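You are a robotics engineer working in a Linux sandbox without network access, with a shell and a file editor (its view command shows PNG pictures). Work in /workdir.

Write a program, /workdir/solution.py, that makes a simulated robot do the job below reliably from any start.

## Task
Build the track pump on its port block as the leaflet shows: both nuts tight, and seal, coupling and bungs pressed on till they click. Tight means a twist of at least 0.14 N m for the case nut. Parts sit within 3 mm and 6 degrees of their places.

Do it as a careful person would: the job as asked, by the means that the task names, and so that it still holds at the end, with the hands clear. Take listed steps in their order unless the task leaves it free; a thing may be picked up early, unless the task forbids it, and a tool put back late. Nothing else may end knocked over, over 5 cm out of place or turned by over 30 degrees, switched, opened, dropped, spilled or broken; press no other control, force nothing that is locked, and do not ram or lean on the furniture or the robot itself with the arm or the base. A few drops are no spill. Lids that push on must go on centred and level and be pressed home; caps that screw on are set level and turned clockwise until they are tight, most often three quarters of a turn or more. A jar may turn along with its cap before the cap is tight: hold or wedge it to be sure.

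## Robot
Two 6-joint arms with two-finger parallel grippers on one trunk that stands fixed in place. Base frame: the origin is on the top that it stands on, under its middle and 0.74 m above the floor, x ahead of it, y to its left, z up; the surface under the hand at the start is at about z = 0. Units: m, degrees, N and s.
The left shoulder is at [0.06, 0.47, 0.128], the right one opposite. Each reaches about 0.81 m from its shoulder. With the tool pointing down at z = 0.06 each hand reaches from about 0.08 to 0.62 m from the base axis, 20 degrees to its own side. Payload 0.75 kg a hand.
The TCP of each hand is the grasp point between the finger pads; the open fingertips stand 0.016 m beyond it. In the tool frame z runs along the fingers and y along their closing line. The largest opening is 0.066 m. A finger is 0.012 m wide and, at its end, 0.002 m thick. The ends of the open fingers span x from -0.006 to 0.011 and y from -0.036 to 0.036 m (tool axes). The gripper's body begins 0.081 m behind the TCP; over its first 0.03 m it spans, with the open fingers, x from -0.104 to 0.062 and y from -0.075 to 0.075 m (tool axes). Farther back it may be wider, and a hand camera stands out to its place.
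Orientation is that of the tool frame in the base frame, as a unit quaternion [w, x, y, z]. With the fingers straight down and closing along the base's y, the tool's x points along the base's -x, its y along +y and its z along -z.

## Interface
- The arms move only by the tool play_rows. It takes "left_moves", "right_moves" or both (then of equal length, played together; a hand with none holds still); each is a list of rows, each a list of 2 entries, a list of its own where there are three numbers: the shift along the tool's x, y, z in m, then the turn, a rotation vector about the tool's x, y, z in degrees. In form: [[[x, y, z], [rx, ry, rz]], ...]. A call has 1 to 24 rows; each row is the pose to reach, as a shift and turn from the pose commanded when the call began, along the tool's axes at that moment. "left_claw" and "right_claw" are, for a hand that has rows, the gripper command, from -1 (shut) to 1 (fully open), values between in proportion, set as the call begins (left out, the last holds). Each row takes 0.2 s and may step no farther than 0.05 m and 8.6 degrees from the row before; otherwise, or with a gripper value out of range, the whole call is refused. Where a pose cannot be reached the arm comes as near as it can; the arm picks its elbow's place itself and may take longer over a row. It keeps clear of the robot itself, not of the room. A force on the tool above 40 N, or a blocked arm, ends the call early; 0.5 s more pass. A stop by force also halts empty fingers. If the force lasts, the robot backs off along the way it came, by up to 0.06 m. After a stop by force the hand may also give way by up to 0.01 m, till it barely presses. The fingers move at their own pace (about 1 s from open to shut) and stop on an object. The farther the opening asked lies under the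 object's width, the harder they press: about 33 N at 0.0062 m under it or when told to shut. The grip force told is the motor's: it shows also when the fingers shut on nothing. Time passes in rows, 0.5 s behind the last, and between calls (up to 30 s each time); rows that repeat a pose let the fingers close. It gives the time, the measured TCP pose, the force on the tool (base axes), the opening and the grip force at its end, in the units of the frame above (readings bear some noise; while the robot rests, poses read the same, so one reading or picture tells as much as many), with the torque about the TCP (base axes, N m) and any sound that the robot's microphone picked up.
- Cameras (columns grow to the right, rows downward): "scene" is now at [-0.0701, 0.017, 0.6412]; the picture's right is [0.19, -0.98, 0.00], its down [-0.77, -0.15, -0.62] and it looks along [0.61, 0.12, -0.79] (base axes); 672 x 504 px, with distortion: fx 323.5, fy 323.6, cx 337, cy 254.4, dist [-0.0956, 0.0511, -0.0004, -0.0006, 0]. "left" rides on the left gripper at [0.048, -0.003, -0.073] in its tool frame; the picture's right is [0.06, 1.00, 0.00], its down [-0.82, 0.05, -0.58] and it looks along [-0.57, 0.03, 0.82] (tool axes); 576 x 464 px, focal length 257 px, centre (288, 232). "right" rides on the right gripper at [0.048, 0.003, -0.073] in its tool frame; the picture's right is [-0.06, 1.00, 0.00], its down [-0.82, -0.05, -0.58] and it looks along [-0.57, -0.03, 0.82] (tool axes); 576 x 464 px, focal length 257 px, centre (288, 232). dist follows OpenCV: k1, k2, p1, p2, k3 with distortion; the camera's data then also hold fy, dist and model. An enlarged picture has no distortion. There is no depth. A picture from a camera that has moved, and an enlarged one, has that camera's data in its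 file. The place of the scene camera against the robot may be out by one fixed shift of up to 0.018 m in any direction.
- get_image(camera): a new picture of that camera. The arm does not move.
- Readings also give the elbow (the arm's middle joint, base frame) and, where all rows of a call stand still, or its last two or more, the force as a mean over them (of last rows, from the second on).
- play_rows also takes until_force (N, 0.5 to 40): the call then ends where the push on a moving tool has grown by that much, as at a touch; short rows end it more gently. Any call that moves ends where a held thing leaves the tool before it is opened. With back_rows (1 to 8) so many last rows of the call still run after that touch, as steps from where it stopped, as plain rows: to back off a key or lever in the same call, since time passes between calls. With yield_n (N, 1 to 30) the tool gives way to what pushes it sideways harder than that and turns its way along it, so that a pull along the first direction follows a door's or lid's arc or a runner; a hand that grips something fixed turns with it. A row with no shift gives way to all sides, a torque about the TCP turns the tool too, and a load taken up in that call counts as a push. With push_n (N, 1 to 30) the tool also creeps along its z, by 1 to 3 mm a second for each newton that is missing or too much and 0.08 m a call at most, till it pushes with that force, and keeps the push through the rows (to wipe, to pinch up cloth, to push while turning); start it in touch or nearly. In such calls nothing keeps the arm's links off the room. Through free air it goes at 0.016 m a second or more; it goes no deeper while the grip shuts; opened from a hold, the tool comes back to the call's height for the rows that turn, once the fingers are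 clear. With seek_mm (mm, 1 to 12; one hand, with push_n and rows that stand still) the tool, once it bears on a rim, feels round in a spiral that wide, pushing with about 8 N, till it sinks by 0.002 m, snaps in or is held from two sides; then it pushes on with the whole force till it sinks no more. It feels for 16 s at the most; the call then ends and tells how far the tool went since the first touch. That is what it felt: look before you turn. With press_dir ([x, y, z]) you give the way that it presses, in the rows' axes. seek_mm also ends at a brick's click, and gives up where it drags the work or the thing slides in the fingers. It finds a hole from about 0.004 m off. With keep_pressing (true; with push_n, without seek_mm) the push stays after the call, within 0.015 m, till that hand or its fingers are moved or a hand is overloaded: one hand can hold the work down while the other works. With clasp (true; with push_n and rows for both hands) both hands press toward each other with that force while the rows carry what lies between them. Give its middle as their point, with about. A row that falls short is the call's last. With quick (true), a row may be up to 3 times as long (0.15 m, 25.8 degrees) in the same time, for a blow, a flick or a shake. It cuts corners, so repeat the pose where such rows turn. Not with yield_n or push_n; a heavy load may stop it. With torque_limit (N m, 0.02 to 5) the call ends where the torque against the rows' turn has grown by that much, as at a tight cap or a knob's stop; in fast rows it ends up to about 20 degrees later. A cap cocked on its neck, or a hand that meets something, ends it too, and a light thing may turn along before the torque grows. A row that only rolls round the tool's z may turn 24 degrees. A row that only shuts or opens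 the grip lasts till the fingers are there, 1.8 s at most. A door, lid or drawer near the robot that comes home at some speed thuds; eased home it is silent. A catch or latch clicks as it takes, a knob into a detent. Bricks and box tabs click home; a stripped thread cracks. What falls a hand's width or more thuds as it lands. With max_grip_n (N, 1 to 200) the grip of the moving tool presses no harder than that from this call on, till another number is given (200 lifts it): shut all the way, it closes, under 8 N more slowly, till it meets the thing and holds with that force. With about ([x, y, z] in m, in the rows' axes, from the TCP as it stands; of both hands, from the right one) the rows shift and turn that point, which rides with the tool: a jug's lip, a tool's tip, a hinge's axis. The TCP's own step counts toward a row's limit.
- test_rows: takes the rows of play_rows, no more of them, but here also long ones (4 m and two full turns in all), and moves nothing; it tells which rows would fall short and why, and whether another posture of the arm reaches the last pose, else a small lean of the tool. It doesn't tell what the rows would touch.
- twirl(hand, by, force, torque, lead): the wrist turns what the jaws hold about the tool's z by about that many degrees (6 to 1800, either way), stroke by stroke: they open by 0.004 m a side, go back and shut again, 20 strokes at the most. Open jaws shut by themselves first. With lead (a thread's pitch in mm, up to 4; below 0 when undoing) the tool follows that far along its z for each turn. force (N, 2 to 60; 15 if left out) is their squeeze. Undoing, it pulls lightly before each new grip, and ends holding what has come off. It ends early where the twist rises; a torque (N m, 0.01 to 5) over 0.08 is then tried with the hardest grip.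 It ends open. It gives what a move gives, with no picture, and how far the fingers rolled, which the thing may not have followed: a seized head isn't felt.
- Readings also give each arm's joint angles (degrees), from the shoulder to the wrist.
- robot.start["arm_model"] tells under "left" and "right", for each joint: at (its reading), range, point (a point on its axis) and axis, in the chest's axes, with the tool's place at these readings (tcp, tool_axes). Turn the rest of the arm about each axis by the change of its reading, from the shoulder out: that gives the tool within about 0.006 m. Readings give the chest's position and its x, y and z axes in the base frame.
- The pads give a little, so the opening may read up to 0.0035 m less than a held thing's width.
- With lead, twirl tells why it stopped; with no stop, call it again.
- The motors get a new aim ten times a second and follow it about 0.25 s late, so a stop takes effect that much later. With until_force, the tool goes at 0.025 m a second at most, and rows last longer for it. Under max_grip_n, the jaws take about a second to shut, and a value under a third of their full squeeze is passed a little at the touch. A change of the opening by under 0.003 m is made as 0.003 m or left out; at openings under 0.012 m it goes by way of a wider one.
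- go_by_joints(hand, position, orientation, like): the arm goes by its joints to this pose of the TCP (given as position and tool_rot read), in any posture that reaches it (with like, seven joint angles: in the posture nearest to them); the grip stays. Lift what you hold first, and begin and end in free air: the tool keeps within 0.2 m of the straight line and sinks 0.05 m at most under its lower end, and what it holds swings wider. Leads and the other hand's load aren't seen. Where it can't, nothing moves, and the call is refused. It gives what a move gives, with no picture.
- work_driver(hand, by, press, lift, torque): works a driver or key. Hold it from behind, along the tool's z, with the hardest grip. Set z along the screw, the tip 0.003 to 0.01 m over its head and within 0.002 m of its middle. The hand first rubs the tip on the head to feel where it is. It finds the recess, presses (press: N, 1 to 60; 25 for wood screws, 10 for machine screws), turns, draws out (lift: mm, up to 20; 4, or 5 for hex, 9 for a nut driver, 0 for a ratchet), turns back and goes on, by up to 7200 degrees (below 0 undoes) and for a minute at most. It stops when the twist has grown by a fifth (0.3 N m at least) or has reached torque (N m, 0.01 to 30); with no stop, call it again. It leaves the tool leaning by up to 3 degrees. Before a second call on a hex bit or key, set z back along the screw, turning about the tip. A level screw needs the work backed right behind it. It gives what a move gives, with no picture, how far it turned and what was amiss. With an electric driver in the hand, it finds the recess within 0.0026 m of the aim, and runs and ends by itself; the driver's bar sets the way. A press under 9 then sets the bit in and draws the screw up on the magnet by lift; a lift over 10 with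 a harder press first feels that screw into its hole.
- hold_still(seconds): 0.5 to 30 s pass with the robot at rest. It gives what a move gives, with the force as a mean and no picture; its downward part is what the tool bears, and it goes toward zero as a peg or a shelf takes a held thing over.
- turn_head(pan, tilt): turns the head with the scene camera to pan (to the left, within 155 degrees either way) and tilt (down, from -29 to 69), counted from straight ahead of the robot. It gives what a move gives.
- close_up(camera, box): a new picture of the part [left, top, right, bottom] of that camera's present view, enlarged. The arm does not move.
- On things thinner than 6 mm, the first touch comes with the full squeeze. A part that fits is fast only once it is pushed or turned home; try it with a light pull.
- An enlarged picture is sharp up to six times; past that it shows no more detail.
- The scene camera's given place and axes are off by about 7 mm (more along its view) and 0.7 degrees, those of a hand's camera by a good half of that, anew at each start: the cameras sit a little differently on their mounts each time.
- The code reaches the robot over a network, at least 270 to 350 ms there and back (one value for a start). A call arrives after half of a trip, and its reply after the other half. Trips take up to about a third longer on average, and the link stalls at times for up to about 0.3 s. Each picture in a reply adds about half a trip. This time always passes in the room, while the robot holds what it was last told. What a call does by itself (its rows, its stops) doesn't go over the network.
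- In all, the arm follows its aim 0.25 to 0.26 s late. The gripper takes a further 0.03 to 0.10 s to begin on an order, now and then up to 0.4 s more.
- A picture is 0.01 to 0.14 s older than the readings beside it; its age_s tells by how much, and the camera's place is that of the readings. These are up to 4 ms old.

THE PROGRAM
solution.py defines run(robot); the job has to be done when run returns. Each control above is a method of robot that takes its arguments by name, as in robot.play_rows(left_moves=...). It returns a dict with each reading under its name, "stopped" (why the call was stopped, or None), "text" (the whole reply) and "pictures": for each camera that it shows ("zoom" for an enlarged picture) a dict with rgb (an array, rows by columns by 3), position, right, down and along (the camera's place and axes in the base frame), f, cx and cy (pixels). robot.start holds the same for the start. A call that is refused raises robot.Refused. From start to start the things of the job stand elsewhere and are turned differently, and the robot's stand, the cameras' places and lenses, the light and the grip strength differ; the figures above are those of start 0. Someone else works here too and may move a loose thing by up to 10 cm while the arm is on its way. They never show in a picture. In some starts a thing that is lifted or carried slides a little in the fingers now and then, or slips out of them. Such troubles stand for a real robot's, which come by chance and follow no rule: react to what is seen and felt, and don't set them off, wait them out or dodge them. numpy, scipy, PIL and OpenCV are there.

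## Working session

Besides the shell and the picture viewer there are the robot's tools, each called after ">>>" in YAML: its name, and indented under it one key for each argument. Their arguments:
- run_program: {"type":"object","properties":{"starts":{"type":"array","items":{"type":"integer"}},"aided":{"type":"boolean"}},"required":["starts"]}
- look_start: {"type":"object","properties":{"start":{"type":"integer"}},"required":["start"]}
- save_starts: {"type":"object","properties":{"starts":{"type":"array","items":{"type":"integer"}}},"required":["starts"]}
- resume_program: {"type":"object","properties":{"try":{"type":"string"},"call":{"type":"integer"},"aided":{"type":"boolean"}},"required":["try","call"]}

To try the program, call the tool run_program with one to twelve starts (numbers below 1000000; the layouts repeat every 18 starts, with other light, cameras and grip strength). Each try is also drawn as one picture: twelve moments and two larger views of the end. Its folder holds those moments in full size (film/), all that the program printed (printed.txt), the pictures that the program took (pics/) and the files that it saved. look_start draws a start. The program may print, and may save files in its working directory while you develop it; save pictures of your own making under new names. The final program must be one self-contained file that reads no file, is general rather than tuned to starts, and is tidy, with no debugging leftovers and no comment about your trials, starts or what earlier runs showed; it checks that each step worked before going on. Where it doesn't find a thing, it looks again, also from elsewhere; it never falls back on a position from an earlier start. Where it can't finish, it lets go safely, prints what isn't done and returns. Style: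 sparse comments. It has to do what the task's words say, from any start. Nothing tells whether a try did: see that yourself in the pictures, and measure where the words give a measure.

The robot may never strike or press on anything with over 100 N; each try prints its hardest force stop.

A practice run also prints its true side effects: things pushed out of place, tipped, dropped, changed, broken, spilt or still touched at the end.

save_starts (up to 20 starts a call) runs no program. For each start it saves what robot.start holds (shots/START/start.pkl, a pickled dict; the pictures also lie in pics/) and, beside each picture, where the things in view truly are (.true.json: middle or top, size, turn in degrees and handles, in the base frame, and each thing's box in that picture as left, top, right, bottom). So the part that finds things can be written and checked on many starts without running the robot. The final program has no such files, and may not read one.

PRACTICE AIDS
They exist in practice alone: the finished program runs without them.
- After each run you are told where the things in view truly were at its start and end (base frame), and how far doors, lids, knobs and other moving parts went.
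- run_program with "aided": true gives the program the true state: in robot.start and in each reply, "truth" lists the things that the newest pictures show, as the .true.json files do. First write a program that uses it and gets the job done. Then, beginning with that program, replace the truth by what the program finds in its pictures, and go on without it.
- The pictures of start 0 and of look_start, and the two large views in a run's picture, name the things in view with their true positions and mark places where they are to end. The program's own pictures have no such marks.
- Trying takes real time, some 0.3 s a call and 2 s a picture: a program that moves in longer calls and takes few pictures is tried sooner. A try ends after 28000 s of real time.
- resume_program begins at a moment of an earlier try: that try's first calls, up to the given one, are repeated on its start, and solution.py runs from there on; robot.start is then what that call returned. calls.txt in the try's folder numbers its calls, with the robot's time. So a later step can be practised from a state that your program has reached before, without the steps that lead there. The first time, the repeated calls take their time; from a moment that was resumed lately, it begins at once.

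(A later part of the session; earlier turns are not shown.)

```bash
cd /workdir && ls -la . src tools exp runs && wc -l src/* tools/* exp/* && cat src/a_kin.py src/b_solids.py
```

```text
.:
total 96
drwxr-xr-x 10 agent agent  4096 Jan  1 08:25 .
drwxr-xr-x 22 root  root   4096 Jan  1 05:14 ..
drwxr-xr-x  2 agent agent  4096 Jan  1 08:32 exp
drwxr-xr-x  2 agent agent  4096 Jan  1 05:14 pics
drwxr-xr-x 16 agent agent  4096 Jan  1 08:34 runs
drwxr-xr-x 20 agent agent  4096 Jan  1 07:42 shots
-rw-r--r--  1 agent agent 53440 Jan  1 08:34 solution.py
drwxr-xr-x  2 agent agent  4096 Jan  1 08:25 src
drwxr-xr-x  3 agent agent  4096 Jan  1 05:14 start0
drwxr-xr-x  2 agent agent  4096 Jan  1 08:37 tmp
drwxr-xr-x  2 agent agent  4096 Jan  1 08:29 tools

exp:
total 28
drwxr-xr-x  2 agent agent 4096 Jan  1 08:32 .
drwxr-xr-x 10 agent agent 4096 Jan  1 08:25 ..
-rw-r--r--  1 agent agent 4151 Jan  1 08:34 common.py
-rw-r--r--  1 agent agent  444 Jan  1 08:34 e1.py
-rw-r--r--  1 agent agent 1383 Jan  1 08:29 e2.py
-rw-r--r--  1 agent agent 1086 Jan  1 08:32 e3.py

runs:
total 64
drwxr-xr-x 16 agent agent 4096 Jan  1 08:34 .
drwxr-xr-x 10 agent agent 4096 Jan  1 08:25 ..
drwxr-xr-x  3 agent agent 4096 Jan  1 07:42 002_start1
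drwxr-xr-x  4 agent agent 4096 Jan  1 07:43 003_start1
drwxr-xr-x  4 agent agent 4096 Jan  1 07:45 004_start1
drwxr-xr-x  4 agent agent 4096 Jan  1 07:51 005_start1
drwxr-xr-x  4 agent agent 4096 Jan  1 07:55 006_start1
drwxr-xr-x  4 agent agent 4096 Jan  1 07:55 006_start13
drwxr-xr-x  4 agent agent 4096 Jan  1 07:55 006_start2
drwxr-xr-x  4 agent agent 4096 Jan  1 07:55 006_start4
drwxr-xr-x  4 agent agent 4096 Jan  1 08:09 007_start1
drwxr-xr-x  4 agent agent 4096 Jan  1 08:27 008_start1
drwxr-xr-x  3 agent agent 4096 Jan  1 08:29 009_start1
drwxr-xr-x  4 agent agent 4096 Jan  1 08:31 010_start1
drwxr-xr-x  3 agent agent 4096 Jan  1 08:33 011_start1
drwxr-xr-x  4 agent agent 4096 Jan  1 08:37 012_start1

src:
total 68
drwxr-xr-x  2 agent agent 4096 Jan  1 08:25 .
drwxr-xr-x 10 agent agent 4096 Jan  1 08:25 ..
-rw-r--r--  1 agent agent 4243 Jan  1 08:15 a_kin.py
-rw-r--r--  1 agent agent 5210 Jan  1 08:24 b_solids.py
-rw-r--r--  1 agent agent 6343 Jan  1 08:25 c_shapes.py
-rw-r--r--  1 agent agent 7668 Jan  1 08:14 d_vision.py
-rw-r--r--  1 agent agent 2429 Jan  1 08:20 e_calibration.py
-rw-r--r--  1 agent agent 7540 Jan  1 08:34 f_arm.py
-rw-r--r--  1 agent agent 3195 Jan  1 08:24 g_room.py
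-rw-r--r--  1 agent agent 8626 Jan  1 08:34 i_hands.py

tools:
total 80
drwxr-xr-x  2 agent agent 4096 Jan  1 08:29 .
drwxr-xr-x 10 agent agent 4096 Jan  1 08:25 ..
-rw-r--r--  1 agent agent  612 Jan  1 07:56 ba0.py
-rw-r--r--  1 agent agent 1298 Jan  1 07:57 ba1.py
-rw-r--r--  1 agent agent 2039 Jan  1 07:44 base0.py
-rw-r--r--  1 agent agent 5090 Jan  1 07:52 base1.py
-rw-r--r--  1 agent agent  548 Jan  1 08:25 build.py
-rw-r--r--  1 agent agent 3255 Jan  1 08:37 dev.py
-rw-r--r--  1 agent agent  604 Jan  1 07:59 err0.py
-rw-r--r--  1 agent agent 2583 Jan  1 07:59 err1.py
-rw-r--r--  1 agent agent 1486 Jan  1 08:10 err2.py
-rw-r--r--  1 agent agent 1339 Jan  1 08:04 fric0.py
-rw-r--r--  1 agent agent 3581 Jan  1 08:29 harness.py
-rw-r--r--  1 agent agent 1254 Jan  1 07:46 kin0.py
-rw-r--r--  1 agent agent  695 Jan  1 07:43 mont.py
-rw-r--r--  1 agent agent  588 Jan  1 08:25 showfits.py
-rw-r--r--  1 agent agent  401 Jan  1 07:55 showmov.py
-rw-r--r--  1 agent agent 6200 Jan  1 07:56 vis0.py
  151 src/a_kin.py
  142 src/b_solids.py
  121 src/c_shapes.py
  151 src/d_vision.py
   56 src/e_calibration.py
  155 src/f_arm.py
   66 src/g_room.py
  158 src/i_hands.py
   12 tools/ba0.py
   21 tools/ba1.py
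   37 tools/base0.py
   96 tools/base1.py
    7 tools/build.py
   55 tools/dev.py
   13 tools/err0.py
   45 tools/err1.py
   30 tools/err2.py
   26 tools/fric0.py
   67 tools/harness.py
   26 tools/kin0.py
   15 tools/mont.py
    6 tools/showfits.py
    7 tools/showmov.py
   98 tools/vis0.py
   52 exp/common.py
    6 exp/e1.py
   20 exp/e2.py
   20 exp/e3.py
 1659 total
"""Builds the seven-piston track pump on its port block.

Lengths are in millimetres and angles in degrees, except at the robot's interface.
"""
import functools
import itertools

import cv2
import numpy as np
from scipy.optimize import least_squares
from scipy.spatial import ConvexHull
from scipy.spatial.transform import Rotation


# ---------------------------------------------------------------- poses

UP = np.array([0.0, 0.0, 1.0])
DOWN = np.diag([-1.0, 1.0, -1.0])


def norm(v):
    return float(np.linalg.norm(v))


def unit(v):
    return np.asarray(v, float) / max(norm(v), 1e-12)


def wrap(angle, period=360.0):
    return (angle + period / 2) % period - period / 2


def bearing(v):
    return float(np.degrees(np.arctan2(v[1], v[0])))


def angle_between(a, b):
    return float(np.degrees(np.arccos(np.clip(unit(a) @ unit(b), -1, 1))))


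def rot_y(angle):
    c, s = np.cos(np.radians(angle)), np.sin(np.radians(angle))
    return np.array([[c, 0, s], [0, 1.0, 0], [-s, 0, c]])


def rot_z(angle):
    c, s = np.cos(np.radians(angle)), np.sin(np.radians(angle))
    return np.array([[c, -s, 0], [s, c, 0], [0, 0, 1.0]])


def rot(vector):
    return cv2.Rodrigues(np.radians(np.asarray(vector, float)))[0]


def rot_vector(R):
    return Rotation.from_matrix(R).as_rotvec(degrees=True)


def rot_onto(a, b):
    axis = np.cross(a, b)
    if norm(axis) < 1e-9:
        axis = np.cross(a, [0.6, 0.8, 0.01])
    return rot(unit(axis) * angle_between(a, b))


def pose(p=(0, 0, 0), R=None):
    T = np.eye(4)
    T[:3, 3] = p
    if R is not None:
        T[:3, :3] = R
    return T


def inverse(T):
    return pose(-T[:3, :3].T @ T[:3, 3], T[:3, :3].T)


def apply(T, points):
    return np.asarray(points, float) @ T[:3, :3].T + T[:3, 3]


def shifted(T, shift):
    return pose(T[:3, 3] + shift, T[:3, :3])


def raised(T, height):
    return shifted(T, UP * height)


def twist_pose(x):
    return pose(x[3:], rot(x[:3]))


def small_twist(T):
    turn = np.array([T[2, 1] - T[1, 2], T[0, 2] - T[2, 0], T[1, 0] - T[0, 1]]) / 2
    return np.r_[np.degrees(turn), T[:3, 3]]


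def blend(A, B, share):
    turn = rot_vector(B[:3, :3] @ A[:3, :3].T)
    return pose(A[:3, 3] + (B[:3, 3] - A[:3, 3]) * share, rot(turn * share) @ A[:3, :3])


def tilt_of(T):
    return angle_between(T[:3, 2], UP)


# ---------------------------------------------------------------- arm kinematics

SIDES = ("left", "right")
SHOULDER = {"left": np.array([60.0, 470.0, 128.0]), "right": np.array([60.0, -470.0, 128.0])}
JOINT_SIGN = {"left": np.array([-1.0, 1, 1, -1, 1, -1]), "right": np.ones(6)}
UPPER_ARM, FOREARM, HAND = np.array([59.5, 0.0, 300.0]), 300.0, 199.7
CAMERA_MOUNT = {
    "left": pose([47.6, -2.9, -73.6], rot([-28.10, -26.45, 83.63])),
    "right": pose([47.8, 2.7, -72.0], rot([-26.90, -28.53, 90.20])),
}


def forward(side, q):
    R = rot_z(q[0]) @ rot_y(q[1])
    elbow = SHOULDER[side] + R @ UPPER_ARM
    R = R @ rot_y(q[2])
    wrist = elbow + R[:, 2] * FOREARM
    R = R @ rot_z(q[3]) @ rot_y(q[4]) @ rot_z(q[5])
    return pose(wrist + R[:, 2] * HAND, R)


def solve_joints(side, T):
    w = T[:3, 3] - T[:3, 2] * HAND - SHOULDER[side]
    upper = norm(UPPER_ARM)
    cos_bend = (w @ w - upper ** 2 - FOREARM ** 2) / (2 * upper * FOREARM)
    if abs(cos_bend) > 1:
        return None
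    bend, offset = np.arccos(cos_bend), np.arctan2(UPPER_ARM[0], UPPER_ARM[2])
    lift = np.arctan2(np.hypot(w[0], w[1]), w[2]) - np.arctan2(FOREARM * np.sin(bend), upper + FOREARM * cos_bend)
    waist, shoulder, elbow = bearing(w), np.degrees(lift - offset), np.degrees(bend + offset)
    M = (rot_z(waist) @ rot_y(shoulder + elbow)).T @ T[:3, :3]
    wrist = np.degrees([np.arctan2(M[1, 2], M[0, 2]), np.arccos(np.clip(M[2, 2], -1, 1)), np.arctan2(M[2, 1], -M[2, 0])])
    return np.r_[waist, shoulder, elbow, wrist]


def jacobian(side, q):
    """Rows: shift of the TCP, then turn of the tool, in base axes; columns: one degree of each joint."""
    T = forward(side, q)
    columns = []
    for step in np.eye(6) * 0.01:
        moved = forward(side, q + step)
        turn = small_twist(pose(R=moved[:3, :3] @ T[:3, :3].T))[:3]
        columns.append(np.r_[moved[:3, 3] - T[:3, 3], turn] / 0.01)
    return np.array(columns).T


# ---------------------------------------------------------------- solids and their edges

def grid(*ranges):
    return np.array(list(itertools.product(*ranges)), float)


def spokes(count, first=0.0):
    angles = np.radians(first) + np.arange(count) * 2 * np.pi / count
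    return np.c_[np.cos(angles), np.sin(angles), np.zeros(count)]


class Solid:
    """A convex body."""

    def __init__(self, *point_sets):
        points = np.vstack(point_sets)
        hull = ConvexHull(points)
        self.corners, self.faces = points[hull.vertices], points[hull.simplices]
        self.planes = np.unique(hull.equations.round(4), axis=0)
        self.low, self.high = points.min(0), points.max(0)

    def gaps(self, points):
        return (points @ self.planes[:, :3].T + self.planes[:, 3]).max(1)

    def gap(self, points, limit):
        near = points[np.all((points > self.low - limit) & (points < self.high + limit), axis=1)]
        return min(self.gaps(near).min(), limit) if len(near) else limit

    def hides(self, points, eye, margin):
        height = points @ self.planes[:, :3].T + self.planes[:, 3] - margin
        slope = (eye - points) @ self.planes[:, :3].T + 1e-9
        enter = np.where(slope < 0, -height / slope, 0).max(1)
        leave = np.where(slope > 0, -height / slope, 1).min(1)
        return enter < leave

    def skin(self, spacing):
        points = []
        for a, b, c in self.faces:
            count = int(max(norm(b - a), norm(c - a), norm(c - b)) / spacing * 1.5) + 1
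            shares = grid(range(count + 1), range(count + 1))
            points.append(a + shares[shares.sum(1) <= count] @ [b - a, c - a] / count)
        points = np.vstack([self.corners] + points)
        keep = np.unique(np.round(points / spacing), axis=0, return_index=True)[1]
        return np.vstack([self.corners, points[keep]])


def box(x, y, z):
    return Solid(grid(x, y, z))


def drum(radius, bottom, top, x=0.0, y=0.0):
    return Solid(*[spokes(20) * radius + [x, y, z] for z in (bottom, top)])


# The change of colour on crossing an edge along its normal.
ANY = np.zeros(3)
LIGHTER = np.ones(3) / 3
DARKER = -LIGHTER
OFF_BRASS = np.array([-0.7, -0.1, 0.5])
OFF_RED = np.array([-0.6, 0.5, 0.1])


def edge(points, tangents, normals, change):
    """One row for each sample: point, tangent, normal, change of colour."""
    return np.hstack([np.broadcast_to(part, points.shape) for part in (points, tangents, normals, change)])


def circle(radius, z, change, x=0.0, y=0.0):
    out = spokes(int(np.clip(radius * 4, 20, 64)))
    return edge(out * radius + [x, y, z], np.cross(UP, out), out, change)


def line(start, end, normal, change):
    start, end = np.array(start, float), np.array(end, float)
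    count = int(np.clip(norm(end - start) / 1.5, 4, 24))
    shares = (np.arange(count) + 0.5)[:, None] / count
    return edge(start + shares * (end - start), unit(end - start), normal, change)


def outline(corners, change):
    """The edges of a level polygon whose corners run anticlockwise."""
    return np.vstack([line(a + (b - a) * 0.1, b + (a - b) * 0.1, unit(np.cross(b - a, UP)), change)
                      for a, b in zip(corners, np.roll(corners, -1, axis=0))])


def flanks(eye, radius, bottom, top, change, x=0.0, y=0.0):
    """The two lines that bound an upright cylinder as seen from the eye."""
    sight = np.array([eye[0] - x, eye[1] - y, 0.0])
    if norm(sight) < radius * 1.2:
        return np.zeros((0, 12))
    turn = np.degrees(np.arccos(radius / norm(sight)))
    outs = [rot_z(way * turn) @ unit(sight) for way in (1, -1)]
    return np.vstack([line(out * radius + [x, y, bottom], out * radius + [x, y, top], out, change) for out in outs])


def facing(edges, eye):
    level = (eye - edges[:, :3]) * [1, 1, 0]
    return (level * edges[:, 6:9]).sum(1) / np.linalg.norm(eye - edges[:, :3], axis=1)


def near_side(edges, eye):
    return edges[facing(edges, eye) > 0.02]


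def far_side(edges, eye):
    return edges[facing(edges, eye) < -0.02]


class Thing:
    """A shape at a place."""

    def __init__(self, shape, T):
        self.shape, self.pose = shape, T

    @property
    def place(self):
        return self.pose[:3, 3]

    def hides(self, points, eye, margin):
        back = inverse(self.pose)
        points, eye = apply(back, points), apply(back, eye)
        return np.any([solid.hides(points, eye, margin) for solid in self.shape.solids], axis=0)

    def gap(self, points, limit):
        points = apply(inverse(self.pose), points)
        return min(solid.gap(points, limit) for solid in self.shape.solids)


class Shape:
    """Solids with an origin at the middle of their foot; period is the turn after which they look the same."""

    def __init__(self, name, solids, edges=None, period=0.0):
        self.name, self.solids, self.edges, self.period = name, solids, edges, period
        self.height = max(solid.high[2] for solid in solids)
        self.radius = max(np.linalg.norm(solid.corners[:, :2], axis=1).max() for solid in solids)
        self.extent = np.hypot(self.radius, self.height)

    def skin(self):
        return np.vstack([solid.skin(5.0) for solid in self.solids])
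```

```bash
cd /workdir && cat src/c_shapes.py src/d_vision.py
```

```text
# ---------------------------------------------------------------- the parts and fixtures

BLOCK_TOP, RING_TOP, STUD_TOP = 28.0, 36.8, 118.0
STUDS = [np.array([0.0, way * 53.9, 0.0]) for way in (1, -1)]
PORTS = [np.array([-55.9, way * 44.0, BLOCK_TOP]) for way in (1, -1)]


def block_edges(eye):
    top = outline(np.array([[-75.8, -72, BLOCK_TOP], [46, -72, BLOCK_TOP], [46, 72, BLOCK_TOP], [-75.8, 72, BLOCK_TOP]]), ANY)
    base = np.array([[-50.2, -100.2, 0], [50.2, -100.2, 0], [50.2, 100.2, 0], [-50.2, 100.2, 0]])
    edges = [far_side(top, eye), far_side(outline(base + UP * 5, LIGHTER), eye), near_side(outline(base, LIGHTER), eye),
             circle(7.8, BLOCK_TOP, LIGHTER), circle(32.1, RING_TOP, DARKER), circle(29.4, RING_TOP, LIGHTER)]
    edges += [circle(8.2, BLOCK_TOP, LIGHTER, x, y) for x, y, _ in PORTS]
    edges += [near_side(circle(8.1, 7.4, DARKER, x, y), eye) for x, y in grid((-36, 36), (-88, 88))]
    for x, y, _ in STUDS:
        edges += [flanks(eye, 4.08, STUD_TOP - 13, STUD_TOP - 3, DARKER, x, y),
                  far_side(circle(3.3, STUD_TOP, DARKER, x, y), eye)]
    return np.vstack(edges)


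BLOCK = Shape("port block", [box((-75.8, 46), (-72, 72), (0, BLOCK_TOP)), box((-50.2, 50.2), (-100.2, 100.2), (0, 5))]
              + [drum(4.08, 0, STUD_TOP, x, y) for x, y, _ in STUDS], block_edges, 360)

BORES = spokes(7) * 19.5
JAWS = [rot_z(turn) for turn in (0, 120, 240)]
SQUARE = np.array([[-1.0, -1, 0], [1, -1, 0], [1, 1, 0], [-1, 1, 0]])
FLANGE_TOP = 81.0


def plate_edges(eye):
    return np.vstack([circle(16.8, 6, DARKER), circle(21.75, 6, LIGHTER), far_side(circle(28.7, 5.7, OFF_BRASS), eye),
                      near_side(circle(7.9, 5, LIGHTER), eye)])


def barrel_edges(eye):
    edges = [circle(28.5, 42, DARKER), circle(7.85, 41.3, LIGHTER)]
    return np.vstack(edges + [circle(6.2, 41.3, LIGHTER, x, y) for x, y, _ in BORES])


def piston_edges(eye):
    return np.vstack([circle(4.5, 42, DARKER), far_side(circle(6, 40.5, OFF_BRASS), eye), flanks(eye, 6, 34.5, 40, OFF_BRASS),
                      near_side(circle(6, 34, OFF_BRASS), eye)])


def shaft_edges(eye):
    return np.vstack([circle(6, 143, ANY), circle(7.5, 141.5, DARKER), flanks(eye, 7.5, 70, 138, ANY),
                      flanks(eye, 7.5, 3, 70, ANY)])


def bearing_edges(eye):
    return np.vstack([far_side(circle(28, 11.5, ANY), eye), near_side(circle(27.5, 12, DARKER), eye),
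                      near_side(circle(28, 0.5, ANY), eye), flanks(eye, 28, 0.5, 11.5, ANY),
                      near_side(circle(7.8, 11, LIGHTER), eye), far_side(circle(9, 12, LIGHTER), eye)])


def case_edges(eye):
    edges = [circle(20.6, 101, DARKER), circle(15.1, 99.8, LIGHTER)]
    for way in (1, -1):
        tip = circle(13, FLANGE_TOP, DARKER, way * 54)
        edges += [circle(4.5, FLANGE_TOP, LIGHTER, way * 54), tip[tip[:, 6] * way > 0.45]]
        for side in (1, -1):
            out = np.array([way * 0.444, side * 0.896, 0])
            edges.append(line(out * 37 + UP * FLANGE_TOP, out * 13 + [way * 54, 0, FLANGE_TOP], out, DARKER))
    return np.vstack(edges)


def nut_edges(eye):
    return np.vstack([outline(spokes(6, 30) * 7.5 + UP * 6, DARKER), circle(4.3, 6, LIGHTER)])


def seal_edges(eye):
    return np.vstack([far_side(circle(15, 10.6, OFF_RED), eye), near_side(circle(14.6, 11, DARKER), eye),
                      near_side(circle(7.6, 10.6, LIGHTER), eye), far_side(circle(8.0, 11, LIGHTER), eye),
                      flanks(eye, 15, 0.5, 10.5, OFF_RED)])


def coupling_edges(eye):
    edges = [far_side(circle(17, 21.5, ANY), eye), near_side(circle(16.5, 22, DARKER), eye), flanks(eye, 17, 1, 21, ANY),
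             near_side(circle(17, 0.5, ANY), eye)]
    return np.vstack(edges + [outline((SQUARE * 4 + [11, 0, 29]) @ jaw.T, ANY) for jaw in JAWS])


def bung_edges(eye):
    return np.vstack([circle(10.7, 24, DARKER), far_side(circle(12, 22.7, OFF_RED), eye), flanks(eye, 12, 12, 22, OFF_RED),
                      near_side(circle(12, 11, OFF_RED), eye)])


PLATE = Shape("valve plate", [drum(29, 0, 6)], plate_edges)
BARREL = Shape("barrel", [drum(29, 0, 42)], barrel_edges, 360 / 7)
PISTON = Shape("piston", [Solid(drum(6, 0, 40.5).corners, spokes(20) * 4.5 + UP * 42)], piston_edges)
SHAFT = Shape("shaft", [Solid(drum(7.5, 0, 141.5).corners, spokes(20) * 6 + UP * 143)], shaft_edges)
BEARING = Shape("thrust bearing", [drum(28, 0, 12)], bearing_edges)
CASE = Shape("case", [drum(37, 0, FLANGE_TOP), drum(21, 0, 101), Solid(*[
    drum(radius, 71, FLANGE_TOP, x).corners for radius, x in ((13, -54), (37, 0), (13, 54))])], case_edges, 180)
NUT = Shape("nut", [Solid(spokes(6, 30) * 7.5, spokes(6, 30) * 7.5 + UP * 6)], nut_edges, 60)
SEAL = Shape("seal", [drum(15, 0, 11)], seal_edges)
COUPLING = Shape("coupling", [drum(17, 0, 22)] + [Solid(box((7, 15), (-4, 4), (22, 29)).corners @ jaw.T) for jaw in JAWS],
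                 coupling_edges, 120)
BUNG = Shape("bung", [drum(8, 0, 10), Solid(drum(12, 10, 22.7).corners, spokes(20) * 10.7 + UP * 24)], bung_edges)

PLATE_REST = Shape("plate rest", [box((-37, 37), (-30, 30), (0, 5)), box((-37, 37), (-18, 18), (0, 16))])
SHAFT_STAND = Shape("shaft stand", [box((-20, 20), (-20, 20), (0, 40)), box((-20, 20), (-36, 36), (0, 9))])

# The finger's cross-sections: z, then the ranges of x and of y beyond half the opening.
FINGER = [(18.3, (-2.7, 7.3), (0, 1.5)), (-20, (-20, 19.5), (3.3, 23)), (-28, (-25, 22), (4, 25.5)),
          (-38, (-29, 29), (5, 27.5)), (-75, (-21, 24), (8, 27.5))]
PALM = Shape("palm", [box((-25, 25), (-77, 77), (-95, -74)), box((25, 62), (-13, 13), (-94, -68)),
                      box((-120, -40), (-26, 26), (-136, -88)), box((-40, 30), (-32, 32), (-225, -82))])
FINGERS = [Shape("finger", [Solid(*[grid(x, np.array(y) * way, [z]) for z, x, y in sections])
                            for sections in (FINGER[:3], FINGER[2:])]) for way in (1, -1)]


def fingers_at(tool, opening):
    return [Thing(finger, tool @ pose([0, way * opening / 2, 0])) for finger, way in zip(FINGERS, (1, -1))]


RACK = Shape("rack", [box((-42, 42), (-86, 86), (0, 22)), box((-42, 42), (-105, 105), (0, 8))])
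SPANNER = Shape("spanner", [box((-26, 26), (-56, 56), (0, 18)), box((-14, 14), (-90, 90), (0, 24))])
LEAFLET = Shape("leaflet", [Solid(grid((-3, 250), (-215, 215), [0]), grid((175, 250), (-215, 215), [330]))])


# ---------------------------------------------------------------- pictures and edge fitting

class View:
    """A picture without distortion, and the place of its camera."""

    def __init__(self, picture):
        self.rgb = picture["rgb"]
        self.image = cv2.GaussianBlur(self.rgb.astype(np.float32), (0, 0), 0.7)
        self.size = np.array(self.rgb.shape[1::-1])
        self.focal, self.centre = picture["f"], np.array([picture["cx"], picture["cy"]]) - 0.5
        axes = np.array([picture["right"], picture["down"], picture["along"]]).T
        self.told = pose(np.array(picture["position"]) * 1000, Rotation.from_matrix(axes).as_matrix())
        self.pose = self.told
        self.blockers = []
        self.slope_cache = {}

    @property
    def eye(self):
        return self.pose[:3, 3]

    def project(self, points):
        local = apply(inverse(self.pose), points)
        return local[..., :2] / np.maximum(local[..., 2:], 1.0) * self.focal + self.centre

    def pixels_per_mm(self, point):
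        return self.focal / max((point - self.eye) @ self.pose[:3, 2], 1.0)

    def on_level(self, pixel, z):
        ray = self.pose[:3, :3] @ np.r_[(np.asarray(pixel) - self.centre) / self.focal, 1]
        return self.eye + ray * (z - self.eye[2]) / ray[2]

    def shows(self, points, border=4):
        pixels = self.project(points)
        seen = np.all((pixels > border) & (pixels < self.size - 1 - border), axis=-1)
        for blocker in self.blockers:
            seen &= ~blocker.hides(points, self.eye, 1.0)
        return seen

    def colours(self, points):
        return sample(self.image, self.project(points)[None])[0]

    def slopes(self, blur):
        """The picture's gradient, scaled so that all clear edges count about the same."""
        blur = round(max(blur, 0.8), 1)
        if blur not in self.slope_cache:
            smooth = cv2.GaussianBlur(self.image, (0, 0), blur)
            dx, dy = [cv2.Sobel(smooth, cv2.CV_32F, *way) * (blur / 8) for way in ((1, 0), (0, 1))]
            strength = np.sqrt((dx ** 2 + dy ** 2).mean(2, keepdims=True)) + 1.0 + 0.03 * smooth.mean(2, keepdims=True)
            self.slope_cache[blur] = dx / strength, dy / strength
        return self.slope_cache[blur]


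def sample(image, pixels, mode=cv2.INTER_LINEAR):
    pixels = pixels.astype(np.float32)
    return cv2.remap(image, pixels[..., 0], pixels[..., 1], mode, borderMode=cv2.BORDER_REPLICATE)


def edge_response(step, change):
    """How well steps of colour, one row for each edge sample, agree with the expected change."""
    signed = np.einsum("nkc,nc->nk", step, change)
    return np.where(change.any(1)[:, None], signed, np.sqrt((step ** 2).mean(2)) * 0.8)


class Trace:
    """The visible edge samples of a thing in a picture."""

    def __init__(self, view, thing):
        edges = thing.shape.edges(apply(inverse(thing.pose), view.eye))
        points = apply(thing.pose, edges[:, :3])
        exposed = ~thing.hides(points, view.eye, -0.45)
        keep = exposed & view.shows(points)
        self.share = keep.sum() / max(exposed.sum(), 1)
        self.view, self.points, self.change = view, points[keep], edges[keep, 9:]
        self.pixels = view.project(self.points)
        along, out = [view.project(self.points + edges[keep, k:k + 3] @ thing.pose[:3, :3].T * 0.01) - self.pixels
                      for k in (3, 6)]
        across = np.c_[along[:, 1], -along[:, 0]] / (np.linalg.norm(along, axis=1, keepdims=True) + 1e-12)
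        self.normals = across * np.where((across * out).sum(1) < 0, -1, 1)[:, None]

    def motion(self, frame):
        """Pixel shifts of the samples for each of the six small twists in the given frame."""
        moves = [frame @ twist_pose(step) @ inverse(frame) for step in np.eye(6) * 0.01]
        return np.stack([self.view.project(apply(move, self.points)) - self.pixels for move in moves], axis=2) / 0.01

    def scores(self, shifts, blur):
        pixels = self.pixels[:, None] + shifts
        dx, dy = [sample(slope, pixels) for slope in self.view.slopes(blur)]
        step = dx * self.normals[:, None, :1] + dy * self.normals[:, None, 1:]
        return edge_response(step, self.change).sum(0) / (len(pixels) + 5)

    def offsets(self, reach):
        """Distance along each normal to the best edge of the picture, and that edge's strength."""
        steps = np.arange(-reach - 1.5, reach + 1.51, 0.5)
        along = np.c_[-self.normals[:, 1], self.normals[:, 0]]
        profile = sum(sample(self.view.image, (self.pixels + k * along)[:, None] + self.normals[:, None] * steps[:, None],
                             cv2.INTER_CUBIC) for k in (-1, 0, 1)) / 3
        response, steps = edge_response(profile[:, 3:] - profile[:, :-3], self.change), steps[2:-2] + 0.25
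        steps = np.r_[steps[0] - 0.5, steps]
        inner = response[:, 1:-1]
        peaks = (inner >= response[:, 2:]) & (inner > response[:, :-2]) & (inner > 0)
        merit = peaks * np.sqrt(np.abs(inner)) * np.exp(-(steps[1:-1] / reach) ** 2)
        rows, best = np.arange(len(merit)), merit.argmax(1) + 1
        before, peak, after = [response[rows, best + k] for k in (-1, 0, 1)]
        fine = np.clip(0.5 * (before - after) / (before - 2 * peak + after - 1e-9), -1, 1)
        return steps[best] + 0.5 * fine, peak * (merit.max(1) > 0)


def twisted(T, frame, twist):
    return frame @ twist_pose(twist) @ inverse(frame) @ T


def search(view, shape, starts, frame, twists, step):
    """The best of the start poses, each moved by each twist, with its score; step is the twists' spacing."""
    best, best_score = starts[0], -1.0
    for T in starts:
        trace = Trace(view, Thing(shape, T))
        if len(trace.points) < 8:
            continue
        blur = 0.6 * step * view.pixels_per_mm(trace.points.mean(0))
        motion = trace.motion(frame)
        for part in np.array_split(twists, len(twists) // 4000 + 1):
            scores = trace.scores(np.einsum("nak,mk->nma", motion, part), blur)
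            if scores.max() > best_score:
                best, best_score = twisted(T, frame, part[scores.argmax()]), scores.max()
    return best, best_score


class Fit:
    """Pulls a shape onto the edges of a picture; spread tells how far each twist in the frame may be from zero."""

    def __init__(self, view, shape, T, frame, spread, reach, prior=None):
        prior = T if prior is None else prior
        stiffness = np.diag(1 / np.asarray(spread, float) ** 2)
        self.pose, self.support, self.count, self.share, self.information = T, 0.0, 0, 0.0, np.zeros((6, 6))
        for reach in np.maximum(reach * np.array([1.0, 0.7, 0.45, 0.3, 0.2]), 2.0):
            trace = Trace(view, Thing(shape, self.pose))
            if len(trace.points) < 8:
                return
            offsets, strength = trace.offsets(reach)
            slopes = np.einsum("nak,na->nk", trace.motion(frame), trace.normals)
            trust = np.clip((strength - 3) / 15, 0, 1) / (0.12 * reach + 0.25) ** 2
            drift, twist = small_twist(inverse(frame) @ self.pose @ inverse(prior) @ frame), np.zeros(6)
            for scale in np.array([1.0, 0.5, 0.3, 0.2, 0.2]) * reach:
                weights = trust / (1 + ((offsets - slopes @ twist) / scale) ** 2) ** 2
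                self.information = slopes.T @ (slopes * weights[:, None])
                twist = np.linalg.solve(self.information + stiffness, slopes.T @ (weights * offsets) - stiffness @ drift)
            self.pose = twisted(self.pose, frame, twist)
        self.share, self.count = trace.share, len(offsets)
        self.support = float(np.mean((np.abs(offsets - slopes @ twist) < 1.0) & (strength > 4)))
```

```bash
cd /workdir && cat src/e_calibration.py src/f_arm.py src/g_room.py
```

```text
# ---------------------------------------------------------------- calibration on the port block

def span(limit, step):
    count = int(round(limit / step))
    return np.arange(-count, count + 1) * step


def sight_block(view, block, doubt):
    """Fits the block in a picture whose camera may be off by so many degrees."""
    middle = apply(block, UP * BLOCK_TOP)
    frame = pose(view.eye, rot_onto(UP, unit(middle - view.eye)))
    distance = norm(middle - view.eye)
    step = np.degrees(2.5 / distance)
    twists = grid(span(doubt, step), span(doubt, step), span(doubt * 0.6, 2.0), [0], [0], span(doubt * 1.5, 8.0))
    found, _ = search(view, BLOCK, [block], frame, twists, 2.5)
    reach = 4 * view.pixels_per_mm(middle)
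    found = Fit(view, BLOCK, found, block, [5, 5, 5, 20, 20, 20], reach).pose
    return Fit(view, BLOCK, found, block, [5, 5, 5, 20, 20, 20], reach / 2)


class Calibration:
    """The errors of an arm's joint readings (6), of its camera's mount (6) and of its foot's place (2)."""

    SPREAD = np.array([1.5, 0.6, 0.6, 3, 3, 3, 0.4, 0.4, 0.4, 4, 4, 4, 15, 15])
    SCATTER = np.diag([0.06, 0.06, 0.06, 0.2, 0.2, 0.2]) ** 2

    def __init__(self, side):
        self.side, self.sightings = side, []
        self.adopt(np.zeros(14))

    def adopt(self, errors):
        self.errors, self.offsets, self.foot = errors, errors[:6], np.r_[errors[12:], 0]
        self.mount = CAMERA_MOUNT[self.side] @ twist_pose(errors[6:12])

    def tool(self, joints):
        return shifted(forward(self.side, joints + self.offsets), self.foot)

    def joints(self, tool):
        joints = solve_joints(self.side, shifted(tool, -self.foot))
        return None if joints is None else joints - self.offsets

    def camera(self, joints):
        return self.tool(joints) @ self.mount

    def add(self, view, fit, block):
        doubt = np.linalg.inv(fit.information + np.eye(6) * 1e-3) + self.SCATTER
        weight = np.linalg.cholesky(np.linalg.inv(doubt)).T
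        self.sightings.append((view.joints, inverse(view.pose) @ fit.pose, inverse(block), weight))
        self.adopt(least_squares(self.misfit, self.errors, loss="soft_l1", f_scale=2.5, xtol=1e-5).x)

    def misfit(self, errors):
        self.adopt(errors)
        terms = [weight @ small_twist(back @ self.camera(joints) @ seen) for joints, seen, back, weight in self.sightings]
        return np.concatenate(terms + [errors / self.SPREAD])


# ---------------------------------------------------------------- moving an arm

class Trouble(Exception):
    """A step did not work out."""


FULL_OPENING = 66.0
JOINT_LOW = np.array([-170.0, -75, 19, -165, 8, -168])
JOINT_HIGH = np.array([170.0, 66, 168, 165, 121, 168])
JOINT_STIFFNESS = np.radians([43.0, 265, 227, 10, 37, 10])
JOINT_FRICTION = np.array([0.05, 0.55, 0.35, 0.1, 0.2, 0.2])


def joint_margin(joints):
    return -90.0 if joints is None else float(np.minimum(joints - JOINT_LOW, JOINT_HIGH - joints).min())


def sag(joints):
    return np.array([0, 1.1 * np.sin(np.radians(joints[1] + 11.2)) - 0.05, 0.2, 0, 0, 0])


class Camera:
    def __init__(self, robot, name):
        picture = robot.start["pictures"][name]
        self.robot, self.name = robot, name
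        self.size = np.array(picture["rgb"].shape[1::-1])
        self.focal, self.centre = picture["f"], np.array([picture["cx"], picture["cy"]])
        self.bend = picture.get("dist", [0, 0])

    def pixels(self, camera_pose, points):
        local = apply(inverse(camera_pose), points)
        flat = local[:, :2] / np.maximum(local[:, 2:], 1.0)
        r2 = np.minimum((flat ** 2).sum(1, keepdims=True), 2.0)
        return flat * (1 + self.bend[0] * r2 + self.bend[1] * r2 ** 2) * self.focal + self.centre

    def whole(self):
        return View(self.robot.get_image(camera=self.name)["pictures"][self.name])

    def enlarged(self, camera_pose, points, border):
        pixels = np.clip(self.pixels(camera_pose, points), 0, self.size)
        low, high = pixels.min(0) - border, pixels.max(0) + border
        half = self.size / 2 * np.clip(((high - low) / self.size).max(), 1 / 6, 0.98)
        middle = np.clip((low + high) / 2, half, self.size - half)
        area = [int(round(v)) for v in (*(middle - half), *(middle + half))]
        return View(self.robot.close_up(camera=self.name, box=area)["pictures"]["zoom"])


class Arm:
    """Poses are true ones; joints are as the motors read them; the aim is what the motors are told."""

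    def __init__(self, robot, side):
        self.robot, self.side = robot, side
        self.camera, self.calibration = Camera(robot, side), Calibration(side)
        self.leads, self.way = np.array([JOINT_FRICTION, -JOINT_FRICTION]), np.zeros(6)
        self.read(robot.start)
        self.aim = self.joints - sag(self.joints)

    def read(self, reply):
        w, x, y, z = reply[self.side + "_tool_rot"]
        told = pose(np.array(reply[self.side + "_position"]) * 1000, Rotation.from_quat([x, y, z, w]).as_matrix())
        self.joints = solve_joints(self.side, told)
        if self.joints is None:
            self.joints = np.array(reply[self.side + "_joint angles"])[[0, 1, 3, 4, 5, 6]] * JOINT_SIGN[self.side]
        self.opening = reply[self.side + "_width"] * 1000
        self.reply = reply

    @property
    def tool(self):
        return self.calibration.tool(self.joints)

    def look(self, points=None, border=10):
        if points is None:
            view = self.camera.whole()
        else:
            view = self.camera.enlarged(self.calibration.camera(self.joints), points, border)
        view.joints = solve_joints(self.side, view.told @ inverse(CAMERA_MOUNT[self.side]))
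        view.joints = self.joints if view.joints is None else view.joints
        view.pose = self.calibration.camera(view.joints)
        view.blockers = fingers_at(self.calibration.tool(view.joints), self.opening)
        return view

    def play(self, aims, opening=None, **options):
        """Returns False if the robot did not go through all rows."""
        if opening is not None:
            options[self.side + "_claw"] = float(np.clip(opening / FULL_OPENING * 2 - 1, -1, 1))
        for first in range(0, len(aims), 24):
            back = inverse(forward(self.side, self.aim))
            steps = [back @ forward(self.side, aim) for aim in aims[first:first + 24]]
            options[self.side + "_moves"] = [[(T[:3, 3] / 1000).tolist(), rot_vector(T[:3, :3]).tolist()] for T in steps]
            self.read(self.robot.play_rows(**options))
            self.aim = aims[first:first + 24][-1]
            if self.reply["stopped"] or "out of reach" in self.reply["text"]:
                self.aim = self.joints
                return False
        return True

    def rows_between(self, start, end, pace):
        """Joint positions from start to end, at most pace apart at the TCP."""
        for count in itertools.count(1):
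            path = np.linspace(start, end, count + 1)
            poses = [forward(self.side, joints) for joints in path]
            steps = [inverse(a) @ b for a, b in zip(poses, poses[1:])]
            if all(norm(T[:3, 3]) <= pace and np.trace(T[:3, :3]) > 2.98 for T in steps):
                return list(path[1:])

    def follow(self, waypoints, pace=30.0, hold=0, free=True, **options):
        """Goes through joint positions, the aim leading by what friction and weight are known to take."""
        aims, last, lead, way = [self.aim], self.joints, self.aim - self.joints, self.way
        creeping = np.abs(waypoints[-1] - self.joints) < 0.8
        for joints in waypoints:
            turned = (np.abs(joints - last) > 0.08) & ~(creeping & (np.sign(joints - last) == way))
            way = np.where(turned, np.sign(joints - last), way)
            lead = np.where(turned, np.where(way > 0, *self.leads) - sag(joints), lead)
            last = np.where(np.abs(joints - last) > 0.08, joints, last)
            aims += self.rows_between(aims[-1], joints + lead, pace)
        done = self.play(aims[1:] + aims[-1:] * hold, **options)
        self.way = way * done
        if done and free:
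            self.leads += 0.3 * (self.aim - self.joints + sag(self.joints) - self.leads) * [way > 0, way < 0] * ~creeping
        return done

    def joints_for(self, tool):
        joints = self.calibration.joints(tool)
        if joint_margin(joints) < -5:
            raise Trouble("the %s arm cannot reach there" % self.side)
        return joints

    def slide(self, tool, pace=12.0, hold=1, **options):
        """Goes to a pose along a straight line."""
        count = int(norm(tool[:3, 3] - self.tool[:3, 3]) / pace) + 1
        waypoints = [self.joints_for(blend(self.tool, tool, k / count)) for k in range(1, count + 1)]
        return self.follow(waypoints, 2.5 * pace, hold, **options)

    def set_opening(self, opening, **options):
        self.play([self.aim] * 3, opening, **options)

    def push(self, force, point, rest=None, rows=4):
        """Leans on what the tool touches with a force at a point, by aiming the soft joints past it."""
        rest = self.joints if rest is None else rest
        J = jacobian(self.side, rest + self.calibration.offsets)
        moment = np.cross(point - self.calibration.tool(rest)[:3, 3], force)
        torques = (np.degrees(J[:3].T @ force) + J[3:].T @ moment) / 1000
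        give = torques / JOINT_STIFFNESS
        aim = rest + give + np.clip(give / 0.15, -1, 1) * JOINT_FRICTION - sag(rest)
        return self.play(list(np.linspace(self.aim, aim, rows + 1)[1:]))

    def take_up(self, joints):
        """Moves to joint positions in a way that makes the motors' aim known exactly."""
        T = forward(self.side, joints)
        x, y, z, w = Rotation.from_matrix(T[:3, :3]).as_quat()
        self.read(self.robot.go_by_joints(hand=self.side, position=(T[:3, 3] / 1000).tolist(),
                                          orientation=[float(v) for v in (w, x, y, z)]))
        self.aim = joints


# ---------------------------------------------------------------- keeping clear

POST = Shape("camera post", [drum(62, 0, 20), drum(32, 0, 700)])
ARM_FOOT = Shape("arm foot", [drum(112, 0, 25), drum(62, 0, 150), box((-200, 0), (-55, 55), (0, 75))])


def hand_points(tool, opening):
    return np.vstack([apply(tool, PALM.skin)] + [apply(f.pose, f.shape.skin) for f in fingers_at(tool, opening)])


def clearance(points, obstacles, limit):
    low, high = points.min(0) - limit, points.max(0) + limit
    near = [thing for thing in obstacles if np.all(thing.place - thing.shape.extent < high)
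            and np.all(thing.place + thing.shape.extent > low)]
    return min([limit] + [thing.gap(points, limit) for thing in near])


def link_clearance(arm, joints, obstacles):
    q = joints + arm.calibration.offsets
    elbow = SHOULDER[arm.side] + rot_z(q[0]) @ rot_y(q[1]) @ UPPER_ARM
    wrist = apply(arm.calibration.tool(joints), [0, 0, -HAND])
    spine = np.vstack([np.linspace(SHOULDER[arm.side], elbow, 12)[5:], np.linspace(elbow, wrist, 16)])
    return min(clearance(spine, obstacles, 80.0), spine[:, 2].min()) - 40


def route(arm, goal, obstacles, opening, load=None):
    """Joint positions that lead over everything to the goal; load is the held thing, placed in the tool's frame."""
    points = hand_points(np.eye(4), opening)[::3]
    if load is not None:
        points = np.vstack([points, apply(load.pose, load.shape.skin[::2])])

    def room_at(joints):
        moved = apply(arm.calibration.tool(joints), points)
        return min(clearance(moved, obstacles, 25.0), moved[:, 2].min(), link_clearance(arm, joints, obstacles))

    def over(joints, height):
        tool = arm.calibration.tool(joints)
        rise = max(height - apply(tool, points)[:, 2].min(), 0)
        inward = unit((SHOULDER[arm.side] - tool[:3, 3]) * [1, 1, 0])
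        steps = []
        for share in (0.33, 0.67, 1.0):
            options = (arm.calibration.joints(shifted(tool, UP * rise * share + inward * pull)) for pull in range(0, 400, 10))
            steps.append(next((q for q in options if joint_margin(q) > min(0, joint_margin(joints))), joints))
        return steps

    ends = [(end, arm.calibration.tool(end)[:3, 3], room_at(end)) for end in (arm.joints, goal)]
    best, best_room = None, -np.inf
    for height in (0, 70, 105, 140, 175, 215, 260):
        waypoints = [arm.joints] + over(arm.joints, height) + over(goal, height)[::-1] + [goal]
        waypoints = [b for a, b in zip([np.inf] + waypoints, waypoints) if np.abs(b - a).max() > 1e-3]
        spare = np.inf
        for joints in (q for a, b in zip(waypoints, waypoints[1:]) for q in arm.rows_between(a, b, 20.0)):
            place = arm.calibration.tool(joints)[:3, 3]
            wanted = min([18.0] + [room - 2 + 0.15 * norm(place - end) for _, end, room in ends])
            spare = min(spare, room_at(joints) - wanted)
            if spare < best_room:
                break
        if spare > best_room:
            best, best_room = waypoints[1:] or [goal], spare
        if spare >= 0:
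            break
    if best_room < -8:
        raise Trouble("no free way for the %s arm" % arm.side)
    return best
```

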